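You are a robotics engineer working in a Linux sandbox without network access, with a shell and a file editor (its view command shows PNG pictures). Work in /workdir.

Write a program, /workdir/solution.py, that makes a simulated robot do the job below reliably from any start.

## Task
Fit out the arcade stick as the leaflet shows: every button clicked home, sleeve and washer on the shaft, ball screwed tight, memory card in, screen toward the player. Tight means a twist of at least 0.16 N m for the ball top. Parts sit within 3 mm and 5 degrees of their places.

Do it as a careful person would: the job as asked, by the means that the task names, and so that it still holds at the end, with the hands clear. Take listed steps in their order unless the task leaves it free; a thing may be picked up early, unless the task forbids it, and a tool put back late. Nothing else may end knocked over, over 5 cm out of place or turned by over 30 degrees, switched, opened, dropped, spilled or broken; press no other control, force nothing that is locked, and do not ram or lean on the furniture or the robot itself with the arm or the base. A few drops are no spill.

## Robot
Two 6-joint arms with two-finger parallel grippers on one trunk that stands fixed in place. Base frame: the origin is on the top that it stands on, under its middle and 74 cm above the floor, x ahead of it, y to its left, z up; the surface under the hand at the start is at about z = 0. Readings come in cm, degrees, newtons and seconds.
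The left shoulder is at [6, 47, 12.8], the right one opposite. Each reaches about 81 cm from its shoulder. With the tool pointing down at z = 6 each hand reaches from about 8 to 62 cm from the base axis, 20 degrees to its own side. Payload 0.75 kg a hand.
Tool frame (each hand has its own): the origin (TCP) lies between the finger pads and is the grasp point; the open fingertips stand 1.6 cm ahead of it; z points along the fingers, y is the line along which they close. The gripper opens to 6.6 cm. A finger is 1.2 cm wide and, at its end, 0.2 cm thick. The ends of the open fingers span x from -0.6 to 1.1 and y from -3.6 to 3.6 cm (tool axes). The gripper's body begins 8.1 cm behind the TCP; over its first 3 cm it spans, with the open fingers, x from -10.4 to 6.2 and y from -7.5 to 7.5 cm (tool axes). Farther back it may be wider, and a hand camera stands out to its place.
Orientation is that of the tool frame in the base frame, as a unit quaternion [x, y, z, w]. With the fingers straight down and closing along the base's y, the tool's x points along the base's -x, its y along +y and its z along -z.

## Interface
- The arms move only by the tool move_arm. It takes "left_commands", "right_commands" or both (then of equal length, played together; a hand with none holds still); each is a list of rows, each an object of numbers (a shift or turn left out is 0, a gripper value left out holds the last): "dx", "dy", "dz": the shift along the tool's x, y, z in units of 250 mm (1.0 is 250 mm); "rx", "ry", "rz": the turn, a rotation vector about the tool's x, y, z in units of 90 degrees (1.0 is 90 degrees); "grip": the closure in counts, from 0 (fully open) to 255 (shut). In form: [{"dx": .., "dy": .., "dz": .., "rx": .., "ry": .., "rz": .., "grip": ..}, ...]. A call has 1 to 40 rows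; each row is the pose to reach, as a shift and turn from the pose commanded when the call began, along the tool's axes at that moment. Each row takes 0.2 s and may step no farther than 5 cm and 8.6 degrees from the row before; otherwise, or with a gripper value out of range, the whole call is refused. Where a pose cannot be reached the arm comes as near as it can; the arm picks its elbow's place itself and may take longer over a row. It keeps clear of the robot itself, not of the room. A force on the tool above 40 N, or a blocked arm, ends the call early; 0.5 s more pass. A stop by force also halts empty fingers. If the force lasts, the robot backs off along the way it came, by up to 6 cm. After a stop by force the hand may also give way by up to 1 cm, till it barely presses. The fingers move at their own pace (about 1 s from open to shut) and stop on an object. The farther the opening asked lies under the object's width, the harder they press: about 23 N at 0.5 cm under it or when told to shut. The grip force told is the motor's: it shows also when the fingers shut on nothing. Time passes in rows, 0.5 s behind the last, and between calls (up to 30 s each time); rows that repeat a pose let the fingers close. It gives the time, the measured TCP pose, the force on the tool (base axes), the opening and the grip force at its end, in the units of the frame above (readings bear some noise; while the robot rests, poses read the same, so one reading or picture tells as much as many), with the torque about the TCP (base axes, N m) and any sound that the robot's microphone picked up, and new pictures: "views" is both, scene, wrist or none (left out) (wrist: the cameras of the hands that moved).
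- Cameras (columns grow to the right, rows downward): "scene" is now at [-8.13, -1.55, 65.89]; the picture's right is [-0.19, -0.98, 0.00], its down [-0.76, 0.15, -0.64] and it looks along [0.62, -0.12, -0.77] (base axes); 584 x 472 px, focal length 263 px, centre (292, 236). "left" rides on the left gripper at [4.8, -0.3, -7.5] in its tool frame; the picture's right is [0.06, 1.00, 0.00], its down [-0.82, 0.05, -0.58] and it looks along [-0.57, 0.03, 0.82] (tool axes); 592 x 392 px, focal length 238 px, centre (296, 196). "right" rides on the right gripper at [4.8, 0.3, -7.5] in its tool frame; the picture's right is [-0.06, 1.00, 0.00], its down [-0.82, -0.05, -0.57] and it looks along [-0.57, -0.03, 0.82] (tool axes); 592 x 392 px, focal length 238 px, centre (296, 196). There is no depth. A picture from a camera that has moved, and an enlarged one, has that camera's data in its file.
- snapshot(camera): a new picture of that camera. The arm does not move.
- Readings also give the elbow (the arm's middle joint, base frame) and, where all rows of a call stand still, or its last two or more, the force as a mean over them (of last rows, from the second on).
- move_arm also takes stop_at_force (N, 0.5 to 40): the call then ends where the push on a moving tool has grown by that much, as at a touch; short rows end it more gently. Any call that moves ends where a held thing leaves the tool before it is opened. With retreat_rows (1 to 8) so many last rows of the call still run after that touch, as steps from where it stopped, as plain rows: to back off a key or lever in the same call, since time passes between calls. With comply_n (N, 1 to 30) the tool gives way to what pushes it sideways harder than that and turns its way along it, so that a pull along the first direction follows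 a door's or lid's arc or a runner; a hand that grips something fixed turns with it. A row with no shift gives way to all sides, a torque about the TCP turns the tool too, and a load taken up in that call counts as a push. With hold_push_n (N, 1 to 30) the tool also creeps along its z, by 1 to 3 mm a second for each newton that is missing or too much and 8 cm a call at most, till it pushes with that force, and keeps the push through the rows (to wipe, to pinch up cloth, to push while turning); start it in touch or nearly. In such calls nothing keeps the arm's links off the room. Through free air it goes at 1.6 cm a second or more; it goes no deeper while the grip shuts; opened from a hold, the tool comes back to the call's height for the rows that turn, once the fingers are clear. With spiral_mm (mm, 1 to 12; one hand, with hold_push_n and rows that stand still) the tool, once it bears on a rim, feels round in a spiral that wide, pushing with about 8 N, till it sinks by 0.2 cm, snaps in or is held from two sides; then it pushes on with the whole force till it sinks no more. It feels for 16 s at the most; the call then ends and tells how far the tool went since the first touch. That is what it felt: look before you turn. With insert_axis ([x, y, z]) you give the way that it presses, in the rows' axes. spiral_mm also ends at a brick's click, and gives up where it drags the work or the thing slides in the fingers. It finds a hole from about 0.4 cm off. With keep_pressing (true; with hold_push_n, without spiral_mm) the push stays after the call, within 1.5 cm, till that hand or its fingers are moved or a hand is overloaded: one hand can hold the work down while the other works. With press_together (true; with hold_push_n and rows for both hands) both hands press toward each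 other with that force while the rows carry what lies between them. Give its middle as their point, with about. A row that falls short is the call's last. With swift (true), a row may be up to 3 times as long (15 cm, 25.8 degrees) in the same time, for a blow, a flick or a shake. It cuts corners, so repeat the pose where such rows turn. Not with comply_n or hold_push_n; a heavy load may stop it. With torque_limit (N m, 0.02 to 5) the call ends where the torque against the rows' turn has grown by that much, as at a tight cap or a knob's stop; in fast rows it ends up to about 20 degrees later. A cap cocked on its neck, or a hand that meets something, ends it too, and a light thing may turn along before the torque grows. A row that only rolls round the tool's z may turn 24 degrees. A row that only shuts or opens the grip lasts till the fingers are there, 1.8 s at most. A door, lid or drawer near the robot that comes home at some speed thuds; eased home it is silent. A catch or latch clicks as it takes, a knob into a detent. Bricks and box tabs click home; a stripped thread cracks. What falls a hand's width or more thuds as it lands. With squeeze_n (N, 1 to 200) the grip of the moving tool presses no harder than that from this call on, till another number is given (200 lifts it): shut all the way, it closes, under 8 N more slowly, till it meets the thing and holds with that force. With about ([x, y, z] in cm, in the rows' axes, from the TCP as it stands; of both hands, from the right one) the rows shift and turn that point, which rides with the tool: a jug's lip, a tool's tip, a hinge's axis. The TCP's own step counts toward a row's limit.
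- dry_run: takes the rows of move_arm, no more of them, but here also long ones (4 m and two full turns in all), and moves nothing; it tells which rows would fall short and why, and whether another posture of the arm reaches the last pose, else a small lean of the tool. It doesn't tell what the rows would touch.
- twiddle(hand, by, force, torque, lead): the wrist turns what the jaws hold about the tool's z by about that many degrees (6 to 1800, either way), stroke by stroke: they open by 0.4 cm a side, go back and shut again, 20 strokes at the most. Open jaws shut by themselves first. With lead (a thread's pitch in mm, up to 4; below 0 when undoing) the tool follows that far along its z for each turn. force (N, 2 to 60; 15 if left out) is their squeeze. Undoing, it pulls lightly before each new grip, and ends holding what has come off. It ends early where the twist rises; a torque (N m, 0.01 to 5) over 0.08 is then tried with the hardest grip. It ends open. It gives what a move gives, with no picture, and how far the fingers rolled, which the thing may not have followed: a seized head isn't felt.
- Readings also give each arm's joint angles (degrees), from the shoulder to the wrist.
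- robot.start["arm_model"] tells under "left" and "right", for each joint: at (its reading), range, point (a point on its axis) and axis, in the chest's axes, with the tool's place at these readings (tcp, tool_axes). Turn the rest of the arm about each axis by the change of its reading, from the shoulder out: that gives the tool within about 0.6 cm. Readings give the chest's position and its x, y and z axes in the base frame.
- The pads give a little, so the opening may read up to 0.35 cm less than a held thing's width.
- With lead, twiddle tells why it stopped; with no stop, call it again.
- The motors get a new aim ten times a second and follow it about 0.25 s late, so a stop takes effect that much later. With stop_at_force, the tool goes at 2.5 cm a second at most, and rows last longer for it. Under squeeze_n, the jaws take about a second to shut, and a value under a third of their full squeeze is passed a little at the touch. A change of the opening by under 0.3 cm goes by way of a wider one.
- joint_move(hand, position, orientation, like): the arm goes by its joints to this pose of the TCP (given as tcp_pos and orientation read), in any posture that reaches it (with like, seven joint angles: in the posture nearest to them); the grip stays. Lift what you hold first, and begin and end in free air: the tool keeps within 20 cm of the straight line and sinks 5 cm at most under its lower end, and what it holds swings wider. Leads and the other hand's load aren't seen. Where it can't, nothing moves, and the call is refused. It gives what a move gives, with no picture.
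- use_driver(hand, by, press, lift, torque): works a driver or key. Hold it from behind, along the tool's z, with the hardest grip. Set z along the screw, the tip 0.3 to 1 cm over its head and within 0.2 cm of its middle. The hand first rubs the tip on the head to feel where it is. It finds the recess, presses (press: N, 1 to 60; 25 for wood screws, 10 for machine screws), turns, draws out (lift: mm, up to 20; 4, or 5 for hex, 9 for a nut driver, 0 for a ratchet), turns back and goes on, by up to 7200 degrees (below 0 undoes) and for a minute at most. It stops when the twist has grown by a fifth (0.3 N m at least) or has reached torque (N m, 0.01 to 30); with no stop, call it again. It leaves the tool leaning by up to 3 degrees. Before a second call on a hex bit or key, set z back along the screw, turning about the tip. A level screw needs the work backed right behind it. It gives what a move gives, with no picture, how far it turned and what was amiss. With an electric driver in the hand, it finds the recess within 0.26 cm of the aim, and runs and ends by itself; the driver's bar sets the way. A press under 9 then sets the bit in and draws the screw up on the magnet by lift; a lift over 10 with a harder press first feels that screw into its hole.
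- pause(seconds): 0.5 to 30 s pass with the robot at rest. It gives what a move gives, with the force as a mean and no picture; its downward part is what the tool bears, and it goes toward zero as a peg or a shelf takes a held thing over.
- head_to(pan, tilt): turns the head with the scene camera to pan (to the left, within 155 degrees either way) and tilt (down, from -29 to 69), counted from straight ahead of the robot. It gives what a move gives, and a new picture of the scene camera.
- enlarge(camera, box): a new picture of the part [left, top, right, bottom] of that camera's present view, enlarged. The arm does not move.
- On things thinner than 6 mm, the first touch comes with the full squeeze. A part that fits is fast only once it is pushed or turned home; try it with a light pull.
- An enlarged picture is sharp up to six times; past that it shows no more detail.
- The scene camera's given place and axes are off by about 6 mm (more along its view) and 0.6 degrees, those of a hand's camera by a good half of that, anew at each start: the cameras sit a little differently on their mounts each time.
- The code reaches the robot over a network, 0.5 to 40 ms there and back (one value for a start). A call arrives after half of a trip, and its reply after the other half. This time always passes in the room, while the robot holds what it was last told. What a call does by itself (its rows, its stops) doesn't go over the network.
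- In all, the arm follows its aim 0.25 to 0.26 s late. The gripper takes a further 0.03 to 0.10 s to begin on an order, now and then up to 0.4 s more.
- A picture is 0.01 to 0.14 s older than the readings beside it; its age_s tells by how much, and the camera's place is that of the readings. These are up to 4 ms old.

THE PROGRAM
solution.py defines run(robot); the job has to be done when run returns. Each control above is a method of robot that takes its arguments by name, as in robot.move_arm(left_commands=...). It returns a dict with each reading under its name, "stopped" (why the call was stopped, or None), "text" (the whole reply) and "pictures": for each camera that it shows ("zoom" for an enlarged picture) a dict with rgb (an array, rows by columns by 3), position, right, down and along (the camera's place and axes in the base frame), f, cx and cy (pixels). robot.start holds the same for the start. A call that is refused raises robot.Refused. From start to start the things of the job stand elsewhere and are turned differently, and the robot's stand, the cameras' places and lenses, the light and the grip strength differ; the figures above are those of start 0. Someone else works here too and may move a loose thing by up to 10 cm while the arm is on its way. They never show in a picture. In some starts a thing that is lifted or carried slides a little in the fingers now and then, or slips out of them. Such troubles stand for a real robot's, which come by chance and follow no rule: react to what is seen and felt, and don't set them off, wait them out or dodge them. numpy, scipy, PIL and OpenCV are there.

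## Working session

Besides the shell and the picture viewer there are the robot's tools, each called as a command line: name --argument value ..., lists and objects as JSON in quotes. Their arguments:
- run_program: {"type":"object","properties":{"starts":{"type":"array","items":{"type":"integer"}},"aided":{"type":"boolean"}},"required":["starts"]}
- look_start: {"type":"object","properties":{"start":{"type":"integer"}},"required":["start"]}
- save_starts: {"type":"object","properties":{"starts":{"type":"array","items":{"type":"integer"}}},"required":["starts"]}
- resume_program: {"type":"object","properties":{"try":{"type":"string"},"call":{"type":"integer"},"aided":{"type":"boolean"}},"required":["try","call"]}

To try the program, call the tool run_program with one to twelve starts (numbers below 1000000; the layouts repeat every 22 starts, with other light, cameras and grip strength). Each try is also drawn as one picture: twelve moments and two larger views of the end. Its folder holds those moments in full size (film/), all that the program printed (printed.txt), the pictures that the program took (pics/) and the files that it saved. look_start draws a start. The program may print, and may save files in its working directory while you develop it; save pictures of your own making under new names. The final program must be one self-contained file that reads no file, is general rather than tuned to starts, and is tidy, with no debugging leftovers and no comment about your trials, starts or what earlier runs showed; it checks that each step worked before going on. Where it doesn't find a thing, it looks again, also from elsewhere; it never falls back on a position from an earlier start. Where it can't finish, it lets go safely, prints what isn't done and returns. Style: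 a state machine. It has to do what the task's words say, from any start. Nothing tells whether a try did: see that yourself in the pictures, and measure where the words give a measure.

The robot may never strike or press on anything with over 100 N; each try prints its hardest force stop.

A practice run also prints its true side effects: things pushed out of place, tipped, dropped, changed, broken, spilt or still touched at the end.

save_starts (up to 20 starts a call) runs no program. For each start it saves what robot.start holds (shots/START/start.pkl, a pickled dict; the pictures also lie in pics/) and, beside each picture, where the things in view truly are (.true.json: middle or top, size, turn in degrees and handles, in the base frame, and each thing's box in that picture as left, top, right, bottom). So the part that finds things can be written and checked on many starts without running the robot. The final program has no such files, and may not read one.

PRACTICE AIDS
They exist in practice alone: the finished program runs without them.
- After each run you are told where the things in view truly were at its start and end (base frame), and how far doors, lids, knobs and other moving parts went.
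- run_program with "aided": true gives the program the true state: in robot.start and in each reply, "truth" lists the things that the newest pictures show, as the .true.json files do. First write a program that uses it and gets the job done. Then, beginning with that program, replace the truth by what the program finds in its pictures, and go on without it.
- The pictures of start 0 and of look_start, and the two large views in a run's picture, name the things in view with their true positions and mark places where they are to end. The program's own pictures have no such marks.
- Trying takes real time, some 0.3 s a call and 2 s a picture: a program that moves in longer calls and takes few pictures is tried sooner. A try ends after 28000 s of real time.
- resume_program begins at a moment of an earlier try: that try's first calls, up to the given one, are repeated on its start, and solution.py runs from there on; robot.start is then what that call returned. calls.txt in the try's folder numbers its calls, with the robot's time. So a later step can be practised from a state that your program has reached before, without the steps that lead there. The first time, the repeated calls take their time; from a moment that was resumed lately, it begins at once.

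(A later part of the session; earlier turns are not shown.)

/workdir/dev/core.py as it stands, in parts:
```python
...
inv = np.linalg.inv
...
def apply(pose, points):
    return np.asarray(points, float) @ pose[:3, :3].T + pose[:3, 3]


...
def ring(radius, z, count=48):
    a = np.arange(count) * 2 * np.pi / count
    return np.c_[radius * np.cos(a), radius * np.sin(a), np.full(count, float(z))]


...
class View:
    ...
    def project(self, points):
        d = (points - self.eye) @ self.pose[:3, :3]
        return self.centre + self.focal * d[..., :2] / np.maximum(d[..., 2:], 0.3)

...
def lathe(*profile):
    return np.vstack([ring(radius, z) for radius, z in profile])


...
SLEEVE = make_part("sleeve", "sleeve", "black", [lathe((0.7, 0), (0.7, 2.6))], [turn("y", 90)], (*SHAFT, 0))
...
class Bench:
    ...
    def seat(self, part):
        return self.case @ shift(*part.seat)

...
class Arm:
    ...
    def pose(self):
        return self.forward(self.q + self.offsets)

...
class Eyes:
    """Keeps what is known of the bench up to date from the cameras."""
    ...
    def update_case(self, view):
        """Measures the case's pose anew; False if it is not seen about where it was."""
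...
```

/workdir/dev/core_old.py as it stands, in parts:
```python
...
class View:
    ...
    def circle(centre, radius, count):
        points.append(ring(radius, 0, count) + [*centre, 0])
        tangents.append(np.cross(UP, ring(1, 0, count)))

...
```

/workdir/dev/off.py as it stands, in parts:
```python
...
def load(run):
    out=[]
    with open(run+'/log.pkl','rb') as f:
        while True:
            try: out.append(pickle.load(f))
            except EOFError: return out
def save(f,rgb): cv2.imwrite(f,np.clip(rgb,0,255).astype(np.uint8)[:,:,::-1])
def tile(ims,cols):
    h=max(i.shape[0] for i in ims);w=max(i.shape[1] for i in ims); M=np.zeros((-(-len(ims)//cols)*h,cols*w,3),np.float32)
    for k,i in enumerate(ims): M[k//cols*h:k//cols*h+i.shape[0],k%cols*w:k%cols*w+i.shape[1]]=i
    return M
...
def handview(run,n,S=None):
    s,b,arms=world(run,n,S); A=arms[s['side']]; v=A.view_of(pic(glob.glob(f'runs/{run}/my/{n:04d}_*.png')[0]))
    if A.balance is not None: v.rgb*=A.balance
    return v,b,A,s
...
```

```bash
cd /workdir && rm -f /tmp/m?.png; cat > /tmp/a.py <<'E'
from off import *
ims=[]
for run,n in (('027_start0',406),('027_start0',414)):
    v,b,A,s=handview(run,n); E=Eyes(None,b); E.update_case(v); z,_,_,_=handview(run,n+1)
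    mount,hold,op,name=pickle.load(open(f'runs/{run}/my/{n+1:04d}.pkl','rb')); W=z.pose@inv(mount)@hold; k=4
    im=cv2.resize((z.rgb/255).clip(0,1)**.6*255,None,fx=k,fy=k,interpolation=cv2.INTER_CUBIC)
    for pts,col in ((apply(W,ring(.75,.2)),(0,255,0)),(apply(W,ring(.75,0)),(0,255,255)),(apply(b.seat(SLEEVE),lathe((.7,2.6),(.7,0))),(255,255,0)),(apply(b.seat(SLEEVE),lathe((.3,3.5))),(255,0,255))):
        for q in z.project(pts): cv2.circle(im,tuple(np.round((q+.5)*k-.5).astype(int)),1,col,-1)
    c=(z.project(W[:3,3])*k).astype(int); ims.append(im[max(0,c[1]-750):c[1]+250,c[0]-330:c[0]+330])
v,b,A,s=handview('027_start0',392); E=Eyes(None,b); E.update_case(v); k=10
im=cv2.resize((v.rgb/255).clip(0,1)**.6*255,None,fx=k,fy=k,interpolation=cv2.INTER_CUBIC)
for q in v.project(apply(b.seat(SLEEVE),lathe((.7,2.6),(.7,0),(.3,3.5)))): cv2.circle(im,tuple(np.round((q+.5)*k-.5).astype(int)),1,(255,255,0),-1)
c=(v.project(apply(b.seat(SLEEVE),[0,0,2]))*k).astype(int); ims.append(im[c[1]-500:c[1]+500,c[0]-250:c[0]+250])
save('/tmp/m1.png',tile(ims,3))
E
./py /tmp/a.py; for r in 0 2 4 8 29; do echo start $r; awk '/== /{p=($4=="washer")} p' runs/027_start$r/notes.txt | grep -E "aimed|lowered|circled| in " | tail -5 | cut -c1-60; done
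```

```text
start 0
490 circled 0.14 [-0.15 -0.11  2.56 -0.87  0.51] [1.3 0.7 4.
491 circled 0.2 [-0.22 -0.06  2.55 -0.66  0.79] [-0.2 -0.9  
499 aimed [ 0.01  0.01  2.83  0.04 -0.03]
500 lowered [ 0.08  0.11  1.95  0.82 -0.9 ] [-0.7 -1.1 -1.7]
504 in True [-0.    0.08  0.79 -0.04  0.03] [-1.2 -0.3 -0.8]
start 2
368 aimed [-0.    0.05  3.32  0.02 -0.04]
369 lowered [ 0.1  -0.01  1.85 -0.87 -1.49] [-1.  -0.6 -1.2]
372 in True [-0.07 -0.03  1.09  0.01 -0.01] [-0.1  0.  -0.4]
start 4
377 aimed [ 0.08  0.03  3.39  0.09 -0.19]
378 lowered [ 0.11  0.05  2.53 -0.25  0.67] [ 2.9 -4.7  6.6]
379 circled 0.08 [ 0.12  0.07  2.56  0.44 -1.05] [-0.3  2.  
380 circled 0.14 [ 0.03  0.11  1.85  0.11 -0.08] [ 3.5 -4.7 
383 in True [-0.04  0.02  1.09  0.01 -0.02] [-1.4  2.  -1.5]
start 8
379 aimed [ 0.04  0.03  3.37  0.11 -0.22]
380 lowered [-0.01  0.05  2.34 -0.2   0.82] [-2.5  5.3 -2.3]
381 circled 0.08 [ 0.03  0.01  1.93 -0.07 -0.07] [ 1.   0.2 
384 in True [ 0.05  0.    1.13  0.09 -0.22] [ 2.2 -5.   1.5]
start 29
456 circled 0.2 [ 0.14 -0.01  3.03  0.38 -0.92] [-1.3  5.8  
486 aimed [-0.06 -0.    3.15  0.02  0.17]
487 lowered [-0.04 -0.01  2.45 -0.35 -0.47] [-1.1 -0.7  1.3]
488 circled 0.08 [-0.12  0.11  2.04  0.28  0.07] [0.9 0.6 1.
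492 in True [-0.05  0.01  0.81  0.12  0.15] [0.  0.4 0.1] [(
```

View /tmp/m1.png

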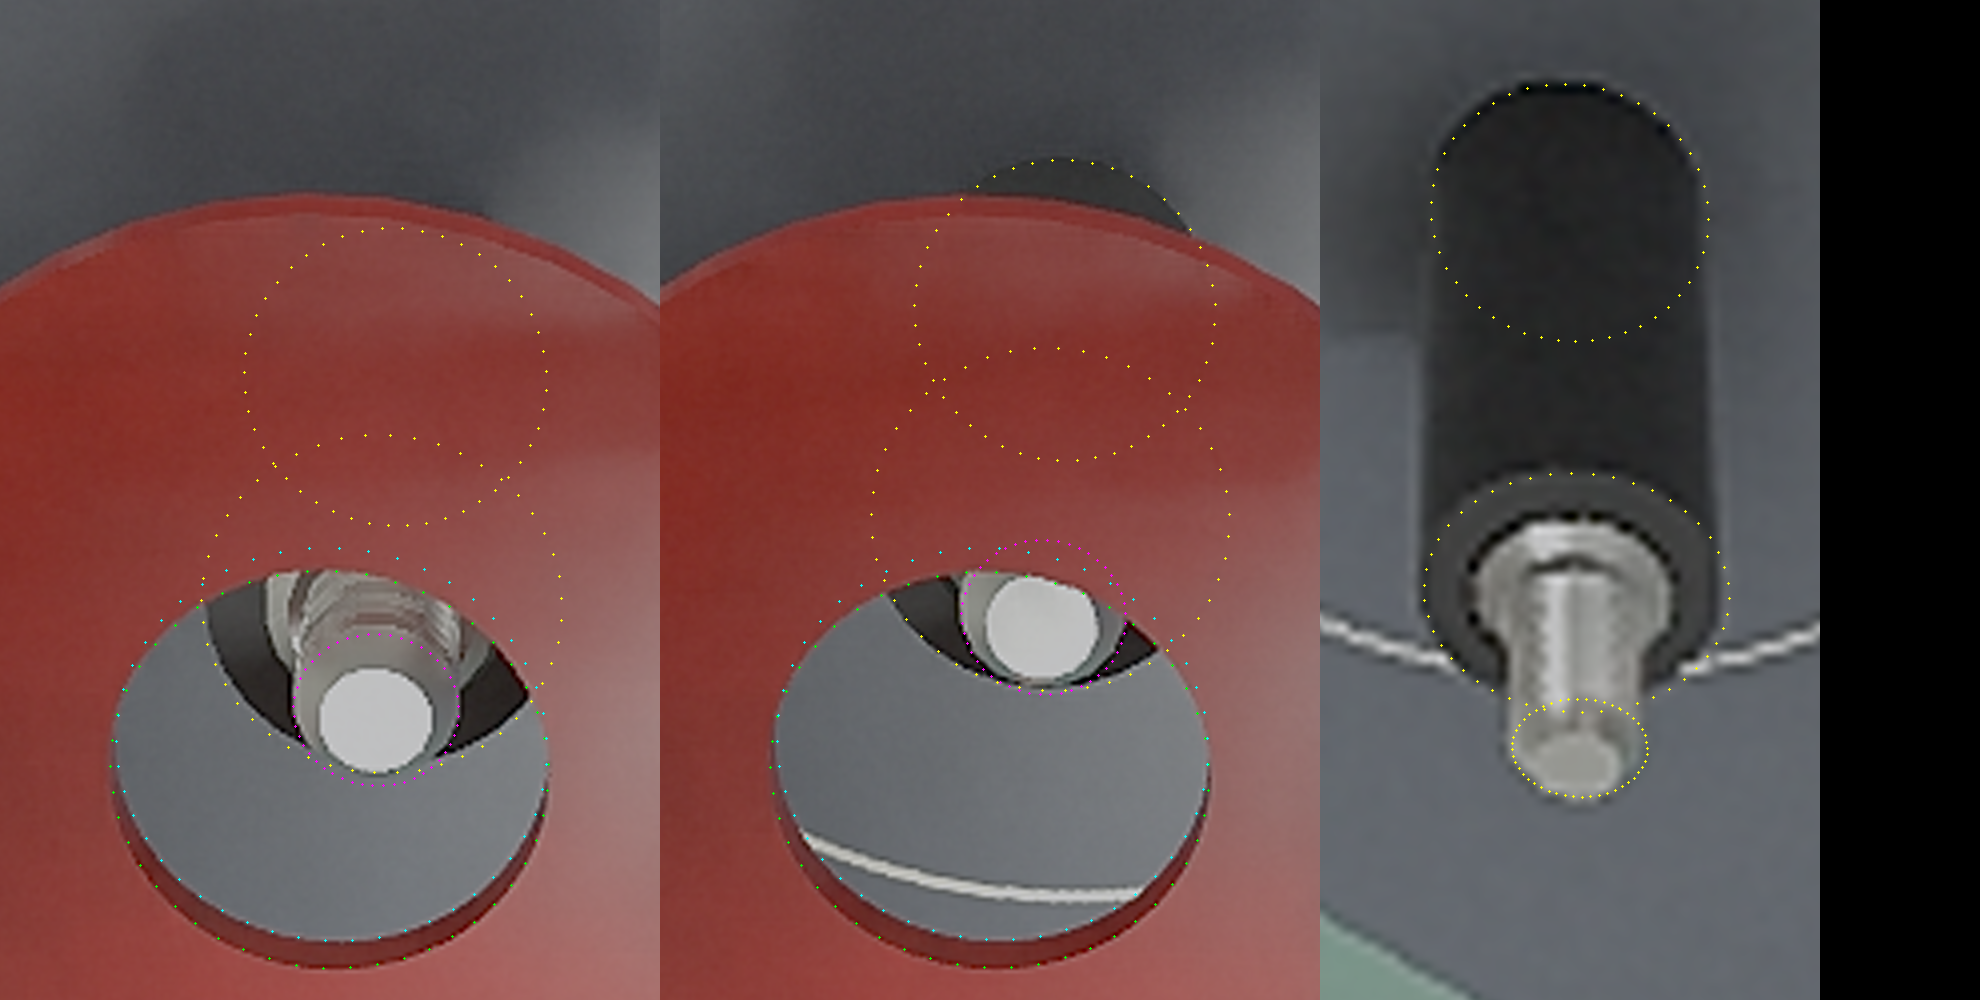

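```bash
cd /workdir && ls && wc -l src/*.py && cat src/10_geom.py src/20_panel.py
```

```text
__pycache__
brief.py
build.sh
dev
mont.py
notes.sh
pics
py
resume.py
runs
shots
solution.py
src
start0
  165 src/10_geom.py
  124 src/20_panel.py
  406 src/30_parts.py
  204 src/40_arm.py
  231 src/50_plan.py
  143 src/60_eyes.py
  474 src/70_job.py
 1747 total
"""Fits out the arcade stick in the leaflet's order: buttons, card, sleeve, washer, ball.

Lengths are in cm and angles in degrees; a pose is a 4 x 4 matrix. The scene camera finds the
things, the hand cameras guide each grasp and each insertion, and a state machine (Job) checks
every step before it goes on.
"""
import itertools
from collections import Counter
from dataclasses import dataclass, replace
from enum import Enum, auto

import cv2
import numpy as np
from scipy.spatial.transform import Rotation

# ---------------------------------------------------------------- geometry

UP = np.array([0.0, 0.0, 1.0])
norm = np.linalg.norm
inv = np.linalg.inv


def unit(v):
    return v / (norm(v, axis=-1, keepdims=True) + 1e-12)


def shift(x=0.0, y=0.0, z=0.0):
    pose = np.eye(4)
    pose[:3, 3] = x, y, z
    return pose


def turn(axis, angle):
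    """The pose that turns about the x, y or z axis."""
    i, j = {"x": (1, 2), "y": (2, 0), "z": (0, 1)}[axis]
    c, s = np.cos(np.radians(angle)), np.sin(np.radians(angle))
    pose = np.eye(4)
    pose[i, i], pose[i, j], pose[j, i], pose[j, j] = c, -s, s, c
    return pose


def spin(rotvec, pivot=(0.0, 0.0, 0.0)):
    """The pose that turns by a rotation vector about a point."""
    pose = np.eye(4)
    pose[:3, :3] = cv2.Rodrigues(np.radians(np.asarray(rotvec, float)))[0]
    pose[:3, 3] = pivot - pose[:3, :3] @ pivot
    return pose


def rotvec_of(pose):
    return Rotation.from_matrix(pose[:3, :3]).as_rotvec(degrees=True)


def apply(pose, points):
    return np.asarray(points, float) @ pose[:3, :3].T + pose[:3, 3]


def heading(v):
    return np.degrees(np.arctan2(v[1], v[0]))


def angle_between(a, b):
    return np.degrees(np.arctan2(norm(np.cross(a, b)), np.dot(a, b)))


def swing(a, b):
    """The shortest rotation vector that takes direction a to direction b."""
    return unit(np.cross(a, b)) * angle_between(a, b)


def pointing_down(point, yaw, lean=0.0):
    """A tool pose whose camera looks toward yaw and whose fingers lean that way."""
    return shift(*point) @ turn("z", yaw) @ turn("y", 180 - lean)


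def ring(radius, z, count=48):
    a = np.arange(count) * 2 * np.pi / count
    return np.c_[radius * np.cos(a), radius * np.sin(a), np.full(count, float(z))]


def robust_fit(residuals, spread, scale, start=None, rounds=4):
    """Gauss-Newton with Cauchy weights; each parameter is expected within its spread of zero."""
    spread = np.asarray(spread, float)
    x = np.zeros(len(spread)) if start is None else start
    for _ in range(rounds):
        r = residuals(x)
        slope = np.array([(residuals(x + d) - r) / 1e-3 for d in np.eye(len(x)) * 1e-3])
        weighted = slope / (scale ** 2 + r ** 2)
        x = x - np.linalg.solve(weighted @ slope.T + np.diag(spread ** -2.0),
                                weighted @ r + x / spread ** 2)
    return x


@dataclass
class View:
    """A picture with the pose and lens of the camera that took it."""
    rgb: np.ndarray
    pose: np.ndarray
    focal: float
    centre: np.ndarray

    @staticmethod
    def of(picture):
        u, _, vt = np.linalg.svd(np.array([picture[k] for k in ("right", "down", "along")], float).T)
        pose = shift(*picture["position"])
        pose[:3, :3] = u @ vt
        return View(np.asarray(picture["rgb"], np.float32), pose, picture["f"],
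                    np.array([picture["cx"], picture["cy"]]) - 0.5)

    @property
    def eye(self):
        return self.pose[:3, 3]

    @property
    def size(self):
        return np.array(self.rgb.shape[1::-1])

    def depth(self, points):
        return (points - self.eye) @ self.pose[:3, 2]

    def project(self, points):
        d = (points - self.eye) @ self.pose[:3, :3]
        return self.centre + self.focal * d[..., :2] / np.maximum(d[..., 2:], 0.3)

    def rays(self, pixels):
        d = (np.asarray(pixels, float) - self.centre) / self.focal
        return unit(np.concatenate([d, np.ones_like(d[..., :1])], -1) @ self.pose[:3, :3].T)

    def at_height(self, pixels, z):
        d = self.rays(pixels)
        return self.eye + d * (z - self.eye[2]) / np.minimum(d[..., 2:], -1e-3)

    def shows(self, pixels, margin=0):
        return np.all((pixels >= margin) & (pixels <= self.size - 1 - margin), -1)


def sample(image, pixels):
    """The image's values at a two-dimensional array of pixel positions."""
    pixels = pixels.astype(np.float32)
    return cv2.remap(image, pixels[..., 0], pixels[..., 1], cv2.INTER_LINEAR,
                     borderMode=cv2.BORDER_REPLICATE)


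def across(view, points, tangents):
    """Where points on curves appear, and the curves' unit normals in the picture."""
    pixels = view.project(points)
    t = unit(view.project(points + 0.01 * tangents) - pixels)
    return pixels, np.c_[-t[:, 1], t[:, 0]]


def stitched(whole, tiles):
    """One large view, made of a picture and enlarged parts of it."""
    zoom = tiles[0].focal / whole.focal
    low = np.min([-tile.centre * tiles[0].focal / tile.focal for tile in tiles], 0)
    high = np.max([(tile.size - tile.centre) * tiles[0].focal / tile.focal for tile in tiles], 0)
    grid = np.stack(np.meshgrid(*map(np.arange, low, high - 1)), -1) / (zoom * whole.focal)
    rgb = sample(whole.rgb, whole.centre + grid * whole.focal)
    for tile in tiles:
        pixels = tile.centre + grid * tile.focal
        inside = tile.shows(pixels)
        sharp = sample(tile.rgb, pixels)[inside]
        rgb[inside] = sharp * np.median((rgb[inside][::7] + 1) / (sharp[::7] + 1), 0)
    return View(rgb, whole.pose, zoom * whole.focal, -low)


# ---------------------------------------------------------------- the case
# Its frame lies in the middle of the panel: x to the player's right, y away from the player.

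PANEL_HEIGHT = 5.3
PANEL_HALF = np.array([14.0, 8.8])
HOLES = {"blue": (1.5, -0.6), "white": (5.3, 0.7), "purple": (9.1, 0.7),
         "red": (0.8, -4.6), "yellow": (4.6, -3.3), "green": (8.4, -3.3),
         "orange": (6.8, 6.2), "pink": (10.6, 6.2)}
SMALL = ("orange", "pink")
SHAFT = (-8.8, -1.2)
SHAFT_TOP = 3.55
SLOT = (-2.2, 6.2)


def circle_marks(centre, radius, z, count):
    return np.c_[ring(radius, z, count) + [*centre, 0], np.cross(ring(1, 0, count), UP)]


def line_marks(a, b, count, z=0.0):
    return np.c_[np.linspace([*a, z], [*b, z], count), np.tile([*unit(np.subtract(b, a)), 0], (count, 1))]


class Marks:
    """What the panel shows while some seats are covered: points on white lines and on edges.

    Each point comes with its line's direction; an edge has its lighter side on the right."""

    def __init__(self, covered=()):
        lines = [circle_marks(SHAFT, 3.075, 0, 72), line_marks((-13.5, 4.2), (13.5, 4.2), 80)]
        edges = [line_marks((0.835, 3.5), (-3.705, -8), 24)]
        for name, centre in HOLES.items():
            if centre in covered:
                edges.append(circle_marks(centre, 1.375 if name in SMALL else 1.675, 0.225, 16))
            else:
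                lines.append(circle_marks(centre, 1.257 if name in SMALL else 1.561, -0.045, 28))
        for s in (-1, 1):
            edges += [line_marks((12.5 * s, 8.7 * s), (-12.5 * s, 8.7 * s), 60),
                      line_marks((13.895 * s, -7.3 * s), (13.895 * s, 7.3 * s), 36)]
            if SLOT not in covered:
                lines += [line_marks(*np.add(SLOT, [(-2.15, s * 0.896), (2.15, s * 0.896)]), 14, -0.04),
                          line_marks(*np.add(SLOT, [(s * 2.44, -0.6), (s * 2.44, 0.6)]), 6, -0.04)]
        for yaw in range(0, 360, 90):
            arrow = SHAFT + apply(turn("z", yaw), [(3.487, -0.413, 0), (3.487, 0.413, 0), (4.226, 0, 0)])[:, :2]
            edges += [line_marks((3 * a + b) / 4, (a + 3 * b) / 4, 4) for a, b in zip(arrow, np.roll(arrow, -1, 0))]
        self.points, self.tangents = np.hsplit(np.vstack(lines + edges), 2)
        self.on_edge = np.arange(len(self.points)) >= sum(map(len, lines))

    def match(self, view, case, reach):
        """Looks across each mark for its line or edge: which were found, where, and the normals."""
        points, tangents = apply(case, self.points), self.tangents @ case[:3, :3].T
        pixels, normals = across(view, points, tangents)
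        beside = view.project(points + 0.12 * np.cross(case[:3, 2], tangents))
        step = np.clip(np.abs(((beside - pixels) * normals).sum(1)) / 3.5, 0.5, 8)
        ticks = np.arange(-2 * reach - 4, 2 * reach + 5)
        colours = sample(view.rgb, pixels[:, None] + normals[:, None] * (step[:, None] * ticks)[..., None])
        rise = np.gradient(cv2.blur(colours.max(2), (3, 1)), axis=1).clip(0)
        profile = np.where(self.on_edge[:, None], 60 + 4 * rise, colours.min(2))
        middle, flank = profile[:, 4:-4], np.maximum(profile[:, :-8], profile[:, 8:])
        contrast = (middle - flank) / (flank + 25)
        peak = (middle >= profile[:, 3:-5]) & (middle >= profile[:, 5:-3]) & (contrast > 0.12)
        score = peak * np.minimum(contrast, 0.3) * (1 - 0.3 * np.abs(ticks[4:-4]) / reach)
        rows, best = np.arange(len(points)), score.argmax(1)
        window = profile[rows[:, None], best[:, None] + np.arange(9)]
        weight = np.maximum(window - (0.7 * flank + 0.3 * middle)[rows, best, None], 1e-6)
        offset = (best - 2 * reach + weight @ np.arange(-4, 5) / weight.sum(1)) * step
        found = (score[rows, best] > 0) & view.shows(pixels, 3) & (view.depth(points) > 2)
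        return found, (pixels + normals * offset[:, None])[found], normals[found]

    def track(self, view, case, reaches):
        """Refines the case's pose; also gives how many marks then match, if enough of them run crosswise."""
        for reach in reaches:
            found, targets, normals = self.match(view, case, reach)
            if found.sum() < 30:
                return case, 0
            points = apply(case, self.points[found])

            def motion(x):
                return shift(*x[:3]) @ spin(x[3:], points.mean(0))

            def residuals(x):
                return ((view.project(apply(motion(x), points)) - targets) * normals).sum(1)

            x = robust_fit(residuals, [0.5] * 3 + [1.5] * 3, reach / 6)
            case = motion(x) @ case
        matched = self.tangents[found][np.abs(residuals(x)) < 0.6]
        return case, min(len(matched), 5 * int((np.abs(matched[:, 1]) > 0.5).sum()))

    def search(self, view, near, span, turns):
        """The likeliest poses of the case within a span of a pose and in its plane, best first."""
        cell, pale = 0.2, view.rgb.min(2)
        width = max(5, int(0.45 * view.focal / norm(view.eye - near[:3, 3])) | 1)
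        ground = cv2.morphologyEx(pale, cv2.MORPH_OPEN, np.ones((width, width)))
        ridges = np.clip((pale - ground) / (ground + 25) - 0.2, 0, 0.25)
        ticks = np.arange(-17 - span, 17 + span, cell / 3)
        pixels = view.project(apply(near, np.stack(np.meshgrid(ticks, ticks, [0.0]), -1)[:, :, 0]))
        plan = cv2.resize(sample(ridges, pixels) * view.shows(pixels), None, fx=1 / 3, fy=1 / 3,
                          interpolation=cv2.INTER_AREA)
        guesses = []
        for yaw in turns:
            cells = ((apply(turn("z", yaw), self.points) + 17) / cell).astype(int)
            pattern = np.zeros((round(34 / cell),) * 2, np.float32)
            pattern[cells[:, 1], cells[:, 0]] = 1
            pattern = cv2.GaussianBlur(pattern, (0, 0), 1.2) - cv2.GaussianBlur(pattern, (0, 0), 4)
            _, score, _, corner = cv2.minMaxLoc(cv2.matchTemplate(plan, pattern, cv2.TM_CCORR))
            guesses.append((score, near @ shift(*(np.array(corner) * cell - span)) @ turn("z", yaw)))
        return [pose for _, pose in sorted(guesses, key=lambda guess: -guess[0])]

    def find_case(self, view, near, span, turns, slant):
        """The case's pose, slanted by no more than that from the given one, or None."""
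        view = replace(view, rgb=cv2.GaussianBlur(view.rgb, (0, 0), 0.6))
        fits = [self.track(view, guess, (12, 8, 5, 3, 2, 2)) for guess in self.search(view, near, span, turns)[:3]]
        fits.append(self.track(view, near, (7, 4, 2, 2)))
        fits = [(count, case) for case, count in fits
                if count >= 70 and angle_between(case[:3, 2], near[:3, 2]) < slant
                and abs(case[2, 3] - near[2, 3]) < 0.4 * slant]
        self.count = max([fit[0] for fit in fits], default=0)  #dev
        return max(fits, key=lambda fit: fit[0])[1] if fits else None


def levelled(case):
    """The case's pose with what was measured of its height and slant taken out."""
    return shift(*case[:2, 3], PANEL_HEIGHT) @ turn("z", heading(case[:, 0]))
```

```bash
cd /workdir && cat src/30_parts.py
```

```text
# ---------------------------------------------------------------- the parts
# A part's frame lies in the middle of its foot, with z up when it is fitted.


def lathe(*profile):
    return np.vstack([ring(radius, z) for radius, z in profile])


def block(half_x, half_y, low, high):
    return np.array(list(itertools.product((-half_x, half_x), (-half_y, half_y), (low, high))), float)


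def loft(*profile):
    """A solid through rectangles with rounded corners, each given by its half sides and its height."""
    corner = ring(0.1, 0, 8) @ turn("z", 22.5)[:3, :3]
    return np.vstack([corner + np.sign(corner) * [x - 0.092, y - 0.092, 0] + [0, 0, z] for x, y, z in profile])


@dataclass(frozen=True, eq=False)
class Part:
    name: str
    kind: str
    colour: str
    pieces: tuple  # corners of convex pieces
    rests: tuple  # the poses in which it can lie on a level surface, the upright one first
    seat: tuple  # where its foot belongs, in the case's frame

    @property
    def corners(self):
        return np.vstack(self.pieces)

    @property
    def height(self):
        return self.corners[:, 2].max()

    @property
    def radius(self):
        return self.corners[:, 0].max()

    def middle(self, pose):
        return apply(pose, [0, 0, BALL_MIDDLE if self.kind == "ball" else self.height / 2])


def make_part(name, kind, colour, pieces, rests, seat=()):
    lying = [shift(z=-apply(rest, np.vstack(pieces))[:, 2].min()) @ rest for rest in rests]
    return Part(name, kind, colour, tuple(pieces), (np.eye(4), *lying), seat)


def make_button(colour):
    r = 1.375 if colour in SMALL else 1.675
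    pieces = [lathe((r - 0.335, 0), (r - 0.19, 0.25), (r - 0.19, BUTTON_DEPTH)),
              lathe((r, BUTTON_DEPTH), (r, 2.42), (r - 0.1, 2.55)),
              lathe((r - 0.45, 2.55), (r - 0.45, 2.845), (r - 0.55, 2.95))]
    return make_part(f"{colour} button", "button", colour, pieces, [turn("y", 85), turn("y", 180)],
                     (*HOLES[colour], -BUTTON_DEPTH))


BUTTON_DEPTH = 2.2
BALL_RADIUS, BALL_MIDDLE = 1.75, 1.55
BUTTONS = [make_button(colour) for colour in ("purple", "white", "blue", "green", "yellow", "red", "pink", "orange")]
CARD = make_part("memory card", "card", "white",
                 [loft((2.25, 0.7, 0), (2.35, 0.8, 0.32), (2.35, 0.8, 6.52), (2.28, 0.73, 6.6))],
                 [turn("x", 90), turn("y", 90)], (*SLOT, -3.6))
SLEEVE = make_part("sleeve", "sleeve", "black", [lathe((0.7, 0), (0.7, 2.6))], [turn("y", 90)], (*SHAFT, 0))
WASHER = make_part("washer", "washer", "red", [lathe((1.9, 0), (1.9, 0.2))], [], (*SHAFT, 0))
BALL = make_part("ball top", "ball", "red",
                 [lathe(*[(BALL_RADIUS * np.sin(a), BALL_MIDDLE + BALL_RADIUS * np.cos(a))
                          for a in np.linspace(0, np.arccos(-BALL_MIDDLE / BALL_RADIUS), 22)])], [], (*SHAFT, 2.7))
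STEPS = [*BUTTONS, CARD, SLEEVE, WASHER, BALL]
HOLDER = make_part("peg holder", "holder", "black", [block(2.6, 8.2, 0, 0.8)], [])
PEGS, PEG_SHOULDER, PEG_TOP = (-5.6, 0, 5.6), 1.8, 2.4
LEAFLET_CORNERS = np.array([[0, -21, 0], [0, 21, 0], [13.5, 21, 26.5], [13.5, -21, 26.5]])
CASE_CORNERS = block(*PANEL_HALF, -PANEL_HEIGHT, 0)

# ---------------------------------------------------------------- seeing the parts

MAT_COLOUR = np.array([95, 126, 112], np.float32)
HUES = {"red": (3, 11, 0.33), "orange": (24, 10, 0.5), "yellow": (48, 14, 0.5), "green": (130, 13, 0.42),
        "blue": (220, 20, 0.45), "purple": (270, 22, 0.33), "pink": (337, 14, 0.2),
        "mat": (155, 25, 0.15), "screen": (88, 20, 0.24)}


def mat_balance(rgb):
    """The colour gains that give the mat its usual colour."""
    r, g, b = rgb[::3, ::3].reshape(-1, 3).T
    mat = (g > 1.12 * r) & (g < 1.7 * r) & (g > 0.95 * b) & (b > 0.85 * r) & (g > 55)
    return MAT_COLOUR / np.percentile(np.c_[r, g, b][mat], 60, axis=0).astype(np.float32)


def coloured(view, colour):
    """Which pixels of a colour-balanced view have that colour."""
    hue, saturation, value = cv2.split(cv2.cvtColor(cv2.GaussianBlur(view.rgb, (0, 0), 0.9), cv2.COLOR_RGB2HSV))
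    if colour == "black":
        return (value < 48) | (value < 85) & (saturation < 0.13)
    if colour == "white":
        warm = (hue < 122) | (hue > 330)
        return (value > 60) & (saturation < np.where(warm, 0.2, np.where(value > 170, 0.1, 0.03)))
    middle, width, least = HUES[colour]
    return (np.abs((hue - middle + 180) % 360 - 180) < width) & (saturation * np.minimum(value / 70, 1) > least)


def grown(mask, margin):
    return cv2.dilate(mask.astype(np.uint8), np.ones((2 * margin + 1,) * 2)) > 0


def without_specks(mask, margin):
    return grown(~grown(~mask, margin), margin)


def silhouette(view, pieces, grow=0):
    """Which pixels these convex pieces cover."""
    mask = np.zeros(view.rgb.shape[:2], np.uint8)
    for piece in pieces:
        depth = view.depth(piece)
        front, back = piece[depth > 1], piece[depth <= 1]
        if len(front) and len(back):
            share = (depth[depth > 1, None] - 1) / (depth[depth > 1, None] - depth[depth <= 1])
            front = np.vstack([front, *(front[:, None] + share[..., None] * (back - front[:, None]))])
        if len(front):
            hull = cv2.convexHull(view.project(front).astype(np.float32))
            cv2.fillConvexPoly(mask, np.round(hull * 4).astype(np.int32), 1, shift=2)
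    return grown(mask, grow)


def pieces_at(part, pose):
    return [apply(pose, piece) for piece in part.pieces]


def outline(view, part, pose):
    """Points on the part that lie on its outline in the picture, and the outward normals there."""
    pieces = pieces_at(part, pose)
    hulls = [piece[cv2.convexHull(view.project(piece).astype(np.float32), returnPoints=False)[:, 0]] for piece in pieces]
    flats = [view.project(hull) for hull in hulls]
    sides = [np.roll(flat, -1, 0) - flat for flat in flats]
    outward = [unit(side[:, ::-1] * [1, -1]) for side in sides]
    points, normals = [], []
    for k, hull in enumerate(hulls):
        way = np.r_[0, np.cumsum(norm(sides[k], axis=1))]
        at = np.interp((np.arange(64) + 0.5) * way[-1] / 64, way, np.arange(len(way)))
        i = np.minimum(at.astype(int), len(hull) - 1)
        on = hull[i] + (at - i)[:, None] * (np.roll(hull, -1, 0) - hull)[i]
        free = np.ones(len(on), bool)
        for other in set(range(len(hulls))) - {k}:
            free &= ((view.project(on)[:, None] - flats[other]) * outward[other]).sum(2).max(1) > 0
        points.append(on[free])
        normals.append(outward[k][i][free])
    return np.vstack(points), np.vstack(normals)


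def match_outline(view, belief, pixels, normals, reach):
    """Looks across an outline for where the part's colour ends: where that was found, and the places."""
    ticks = np.arange(-reach - 3, reach + 3.1, 0.5)
    profile = sample(belief, pixels[:, None] + normals[:, None] * ticks[:, None])
    mean = cv2.blur(profile, (5, 1))
    drop = mean[:, 2:-10] - mean[:, 10:-2]
    best = (drop + 0.1 * (profile[:, 5:-7] - profile[:, 7:-5]) - 0.2 * np.abs(ticks[6:-6]) / reach).argmax(1)
    found = (drop[np.arange(len(best)), best] > 0.7) & view.shows(pixels, 3)
    edge = pixels + normals * ticks[best + 6, None]
    colours = sample(view.rgb, edge[:, None] + normals[:, None] * np.linspace(-2.5, 2.5, 11)[:, None])
    change = colours[:, 0] - colours[:, -1]
    share = ((colours - colours[:, -1:]) * change[:, None]).sum(2) / ((change ** 2).sum(1)[:, None] + 1)
    edge += normals * np.clip(5.5 * (share.clip(0, 1).mean(1) - 0.5), -1.5, 1.5)[:, None]
    return found, edge


def fit_outline(view, belief, part, pose, spread, reaches):
    """Moves a pose, within a spread of shifts and turns, onto the outline; also gives the share that fits."""
    start, pivot, x = pose, part.middle(pose), np.zeros(6)

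    def motion(y):
        return shift(*y[:3]) @ spin(y[3:], pivot)

    for reach in reaches:
        points, normals = outline(view, part, pose)
        found, targets = match_outline(view, belief, view.project(points), normals, reach)
        if found.sum() < 8:
            return pose, 0.0
        points = apply(inv(motion(x)), points[found])

        def residuals(y):
            return ((view.project(apply(motion(y), points)) - targets[found]) * normals[found]).sum(1)

        x = robust_fit(residuals, spread, reach / 3, x, 2)
        pose = motion(x) @ start
    return pose, float((1 / (1 + (residuals(x) / 0.7) ** 2)).sum() / len(found))


def edge_strength(slopes, pixels, normals):
    """How sharply the colour changes across an outline, for each row of pixel positions."""
    return norm(sample(slopes[0], pixels) * normals[:, :1] + sample(slopes[1], pixels) * normals[:, 1:], axis=2)


def refine(view, part, pose, spread):
    """Searches within a spread of shifts and turns for the pose whose outline lies on the picture's edges."""
    pivot, spread = part.middle(pose), np.asarray(spread, float)
    grain = max(1.0, 0.02 * view.focal / norm(pivot - view.eye))
    soft, sharp = (cv2.GaussianBlur(view.rgb, (0, 0), blur * grain) for blur in (1.5, 0.7))
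    coarse, fine, plain = (np.gradient(image, axis=(1, 0))
                           for image in (1.5 * grain * np.log(soft + 25), 0.7 * grain * np.log(sharp + 25), sharp))

    def motion(x):
        return shift(*x[:3]) @ spin(x[3:], pivot)

    x, draws = np.zeros(6), np.random.default_rng(0).normal(size=(2000, 6)) * np.linspace(0, 1.5, 2000)[:, None] ** 0.5
    for width in (1, 0.4, 0.15):
        points, normals = outline(view, part, motion(x) @ pose)
        steps = width * spread * draws
        moved = points + steps[:, None, :3] + np.cross(np.radians(steps[:, None, 3:]), points - pivot)
        score = np.tanh(edge_strength(coarse, view.project(moved), normals) / 0.12).mean(1)
        x = x + steps[np.argmax(score - 0.008 * (((x + steps) / spread) ** 2).sum(1))]
    for reach in (4, 2.5, 1.5):
        points, normals = outline(view, part, motion(x) @ pose)
        ticks = np.linspace(-1, 1, 41)[:, None]
        pixels = view.project(points) + normals * (reach * grain * ticks)[..., None]
        strength = edge_strength(fine, pixels, normals)
        close = np.abs(ticks - ticks[strength.argmax(0), 0]) * reach < 0.9
        best = (edge_strength(plain, pixels, normals) * close).argmax(0)
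        targets = pixels[best, np.arange(len(best))]
        found = (strength.max(0) > 0.025) & (np.abs(ticks[best, 0]) < 1) & view.shows(targets, 2)
        points = apply(inv(motion(x)), points)

        def residuals(y):
            return ((view.project(apply(motion(y), points)) - targets) * normals).sum(1)[found]

        x = robust_fit(residuals, spread, reach * grain / 3, x, 2)
    return motion(x) @ pose, float((np.abs(residuals(x)) < 0.8 * grain).sum() / len(found))


def refine_lying(view, part, pose, spread):
    """The same for a part that lies on something level, within that many cm."""
    return refine(view, part, pose, [spread, spread, 0.25, 0.01, 0.01, 0.01 if part is BALL else 2 + 5 * spread])


def overlap(view, belief, part, pose):
    """How well the part's silhouette covers the pixels of its colour and no others (0 to 1)."""
    cover = silhouette(view, pieces_at(part, pose))
    if part is WASHER:
        cover &= ~silhouette(view, [apply(pose, ring(0.75, 0.2))])
    hit, hidden = (cover & (belief == 1)).sum(), (cover & (belief == 0.5)).sum()
    return hit / ((belief == 1).sum() + (cover & (belief == 0)).sum() + 0.15 * hidden + 1)


def cropped(view, low, high):
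    """A part of a view, and the slices that cut it out."""
    low, high = np.maximum(low, 0).astype(int), np.minimum(high, view.size).astype(int)
    window = np.s_[low[1]:high[1], low[0]:high[0]]
    return View(view.rgb[window], view.pose, view.focal, view.centre - low), window


def blobs(view, mask, hidden):
    """Each patch of a mask as a small view with its belief: 1 in it, 0 outside, a half where hidden."""
    _, labels, stats, _ = cv2.connectedComponentsWithStats(mask.astype(np.uint8))
    for label, (x, y, width, height, area) in enumerate(stats):
        if label and area > 40:
            pad = 12 + max(width, height) // 2
            small, window = cropped(view, [x - pad, y - pad], [x + width + pad, y + height + pad])
            yield small, np.where(labels[window] == label, 1, 0.5 * (hidden | mask)[window]).astype(np.float32)


@dataclass
class Sighting:
    score: float
    part: Part
    pose: np.ndarray


def explain(view, belief, part, floor, leeway):
    """The pose, lying on a level at that height, in which the part best explains a patch."""
    centroid = np.argwhere(belief == 1).mean(0)[::-1]
    area, guesses = (belief == 1).sum(), []
    for rest in part.rests:
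        middle = part.middle(rest)
        spot = view.at_height(centroid, floor + middle[2])
        span = 180 if part.kind in ("card", "holder") else 1 if abs(rest[2, 2]) > 0.9 else 360
        poses = [shift(*spot) @ turn("z", yaw) @ shift(*-middle) @ rest for yaw in range(0, span, 15)]
        if not 0.15 < area / (silhouette(view, pieces_at(part, poses[0])).sum() + 1) < 3:
            continue
        poses.sort(key=lambda pose: -overlap(view, belief, part, pose))
        guesses += [(pose, 0.0 if rest is part.rests[0] else 0.04) for pose in poses[:5 if part is CARD else 3]]
    best, wide = Sighting(0.0, part, None), max(4, 0.25 * area ** 0.5)
    for guess, doubt in guesses:
        pose, share = fit_outline(view, belief, part, guess, [2, 2, leeway, 0.1, 0.1, 30], (wide, wide / 2, 3, 2))
        score = overlap(view, belief, part, pose) + 0.5 * share - doubt - 0.01 * ((pose[2, 3] - guess[2, 3]) / leeway) ** 2
        if score > best.score:
            best = Sighting(score, part, pose)
    return best


def turned_like(part, pose, before):
    """Of the poses in which a part has the same outline, the one nearest to an earlier pose."""
    if part is BALL:
        return shift(*(part.middle(pose) - part.middle(before))) @ before
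    twin = pose @ spin([180, 0, 0] if part is SLEEVE else [0, 0, 180], part.middle(np.eye(4)))
    return max((pose, twin), key=lambda option: (option * before)[:3, 0 if part is CARD else 2].sum())


def with_screen(view, pose):
    """The card's pose, turned so that its screen is on the side that the view tells."""
    side = np.sign(apply(inv(pose), view.eye)[1])
    face = np.stack(np.meshgrid(np.linspace(-2.15, 2.15, 44), [0.8 * side], np.linspace(3.6, 6.3, 28)), -1)[0]
    dark, light = np.percentile(sample(view.rgb[..., 0], view.project(apply(pose, face))), [12, 80])
    note("screen", side, round(dark / light, 2))  #dev
    return pose if (dark < 0.6 * light) == (side < 0) else pose @ turn("z", 180)


def with_hole(view, pose):
    """The ball's pose, turned so that its hole is where the view shows it; None if it shows none."""
    middle = BALL.middle(pose)
    a, b = np.meshgrid(*[np.linspace(-1, 1, 81)] * 2)
    c = np.sqrt(np.maximum(0, 1 - a ** 2 - b ** 2))
    directions = apply(spin(swing(UP, view.eye - middle)), np.stack([a, b, c], -1))
    light = sample(view.rgb.max(2), view.project(middle + BALL_MIDDLE * directions))
    around = cv2.morphologyEx(light * (c > 0.15), cv2.MORPH_CLOSE, np.ones((21, 21)))
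    hole = without_specks((light < 0.4 * around) & (around > 50) & (c > 0.25), 1)
    note("hole", hole.sum())  #dev
    return spin(swing(-pose[:3, 2], directions[hole].mean(0)), middle) @ pose if hole.sum() > 25 else None


def find_leaflet(view):
    """The pose of the leaflet's lower edge, from where white paper borders on the mat."""
    paper = cv2.GaussianBlur(coloured(view, "white").astype(np.float32) - coloured(view, "mat"), (0, 0), 1.2)
    a, b, c, d = LEAFLET_CORNERS
    edge = np.vstack([np.linspace(a, b, 30), np.linspace(a, d, 40)[1:10], np.linspace(b, c, 40)[1:10]])
    inward = 0.5 * np.repeat([unit(d - a), [0, 1, 0], [0, -1, 0]], [30, 9, 9], 0)
    spots = np.array(list(itertools.product(np.arange(38, 66, 0.4), np.arange(-34, 12, 0.8), [0])))
    guesses = []
    for yaw in range(-20, 21, 2):
        inner, outer = (spots[:, None] + apply(turn("z", yaw), edge + s * inward) for s in (1, -1))
        score = (sample(paper, view.project(inner)) - sample(paper, view.project(outer))).mean(1)
        guesses.append((score.max(), shift(*spots[score.argmax()]) @ turn("z", yaw)))
    return max(guesses, key=lambda guess: guess[0])[1]


def inside(pose, half, point):
    return bool(np.all(np.abs(apply(inv(pose), point)[:2]) < half))


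class Bench:
    """What is known of where things are."""

    def __init__(self):
        self.case = self.leaflet = self.holder = None
        self.loose = {}
        self.fitted = []
        self.marks = Marks()

    def cover(self, *parts):
        """Notes that these parts, besides the fitted ones, hide their seats."""
        self.marks = Marks([part.seat[:2] for part in (*self.fitted, *parts)])

    @property
    def unfitted(self):
        return [part for part in STEPS if part not in self.fitted]

    def seat(self, part):
        return self.case @ shift(*part.seat)

    def floors(self, part, point):
        """The heights of what a part may lie on at that point."""
        if inside(self.case, PANEL_HALF, point):
            return [PANEL_HEIGHT]
        if part is not HOLDER and self.holder is not None and inside(self.holder, HOLDER.corners.max(0)[:2], point):
            return [HOLDER.height] + [PEG_SHOULDER] * (part is WASHER)
        behind = apply(inv(self.leaflet), point)
        on_bench = -12 < point[0] < 70 and -59 < point[1] < (24.5 if point[0] > 18 else 36)
        on_bench &= norm([point[0] - 6, abs(point[1]) - 47]) > 11
        return [0.0] if on_bench and (behind[0] < 0 or abs(behind[1]) > 21) else []

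    def masks(self, view, colour, screened):
        """Which pixels may belong to a loose part of that colour, and of which it cannot be told."""
        grow = int(0.25 * view.focal / norm(view.eye - self.case[:3, 3])) + 1
        case = silhouette(view, [apply(self.case, CASE_CORNERS)], grow)
        others = np.any([without_specks(coloured(view, hue), 2) for hue in HOLES if hue != colour], 0)
        mask = coloured(view, colour)
        alike = silhouette(view, [piece for part in self.fitted if part.colour == colour
                                  for piece in pieces_at(part, self.seat(part))[part.kind == "button":]], grow) | screened
        if colour in ("white", "black"):
            alike |= silhouette(view, [apply(self.leaflet, LEAFLET_CORNERS)], 2 * grow)
            panel = silhouette(view, [apply(self.case, np.minimum(block(*PANEL_HALF - 0.4, 0, 0), [20, 4, 0]))])
            holes = [ring(1.6, 0) + [*centre, 0] for centre in HOLES.values()] + [block(2.5, 0.9, 0, 0) + [*SLOT, 0]]
            alike |= case & ~panel | silhouette(view, [apply(self.case, hole) for hole in holes], grow)
        if colour == "white":
            mask |= grown(without_specks(coloured(view, "screen"), 1), 2 * grow) & ~coloured(view, "mat") & ~others
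        if colour == "black" and self.holder is not None:
            alike |= silhouette(view, [apply(self.holder, HOLDER.corners)], grow)
        return without_specks(mask & ~alike, grow // 2), alike | case | grown(others, 2)

    def recognise(self, view, parts, leeway, screened=False, near=None):
        """The poses of those of these parts that a colour-balanced view shows (within 12 cm of a point)."""
        sightings = []
        for colour in {part.colour for part in parts}:
            for number, (small, belief) in enumerate(blobs(view, *self.masks(view, colour, screened))):
                centroid = np.argwhere(belief == 1).mean(0)[::-1]
                for part, floor in itertools.product(parts, (0.0, HOLDER.height, PEG_SHOULDER, PANEL_HEIGHT)):
                    spot = small.at_height(centroid, floor + part.height / 2)
                    if part.colour == colour and floor in self.floors(part, spot) and (near is None or norm(spot - near) < 12):
                        sightings.append((explain(small, belief, part, floor, leeway), (colour, number)))
        found, taken = {}, set()
        for sighting, patch in sorted(sightings, key=lambda entry: -entry[0].score):
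            if sighting.score > 0.8 and sighting.part not in found and patch not in taken:
                found[sighting.part] = sighting.pose
                taken.add(patch)
        self.sightings = sightings  #dev
        return found
```

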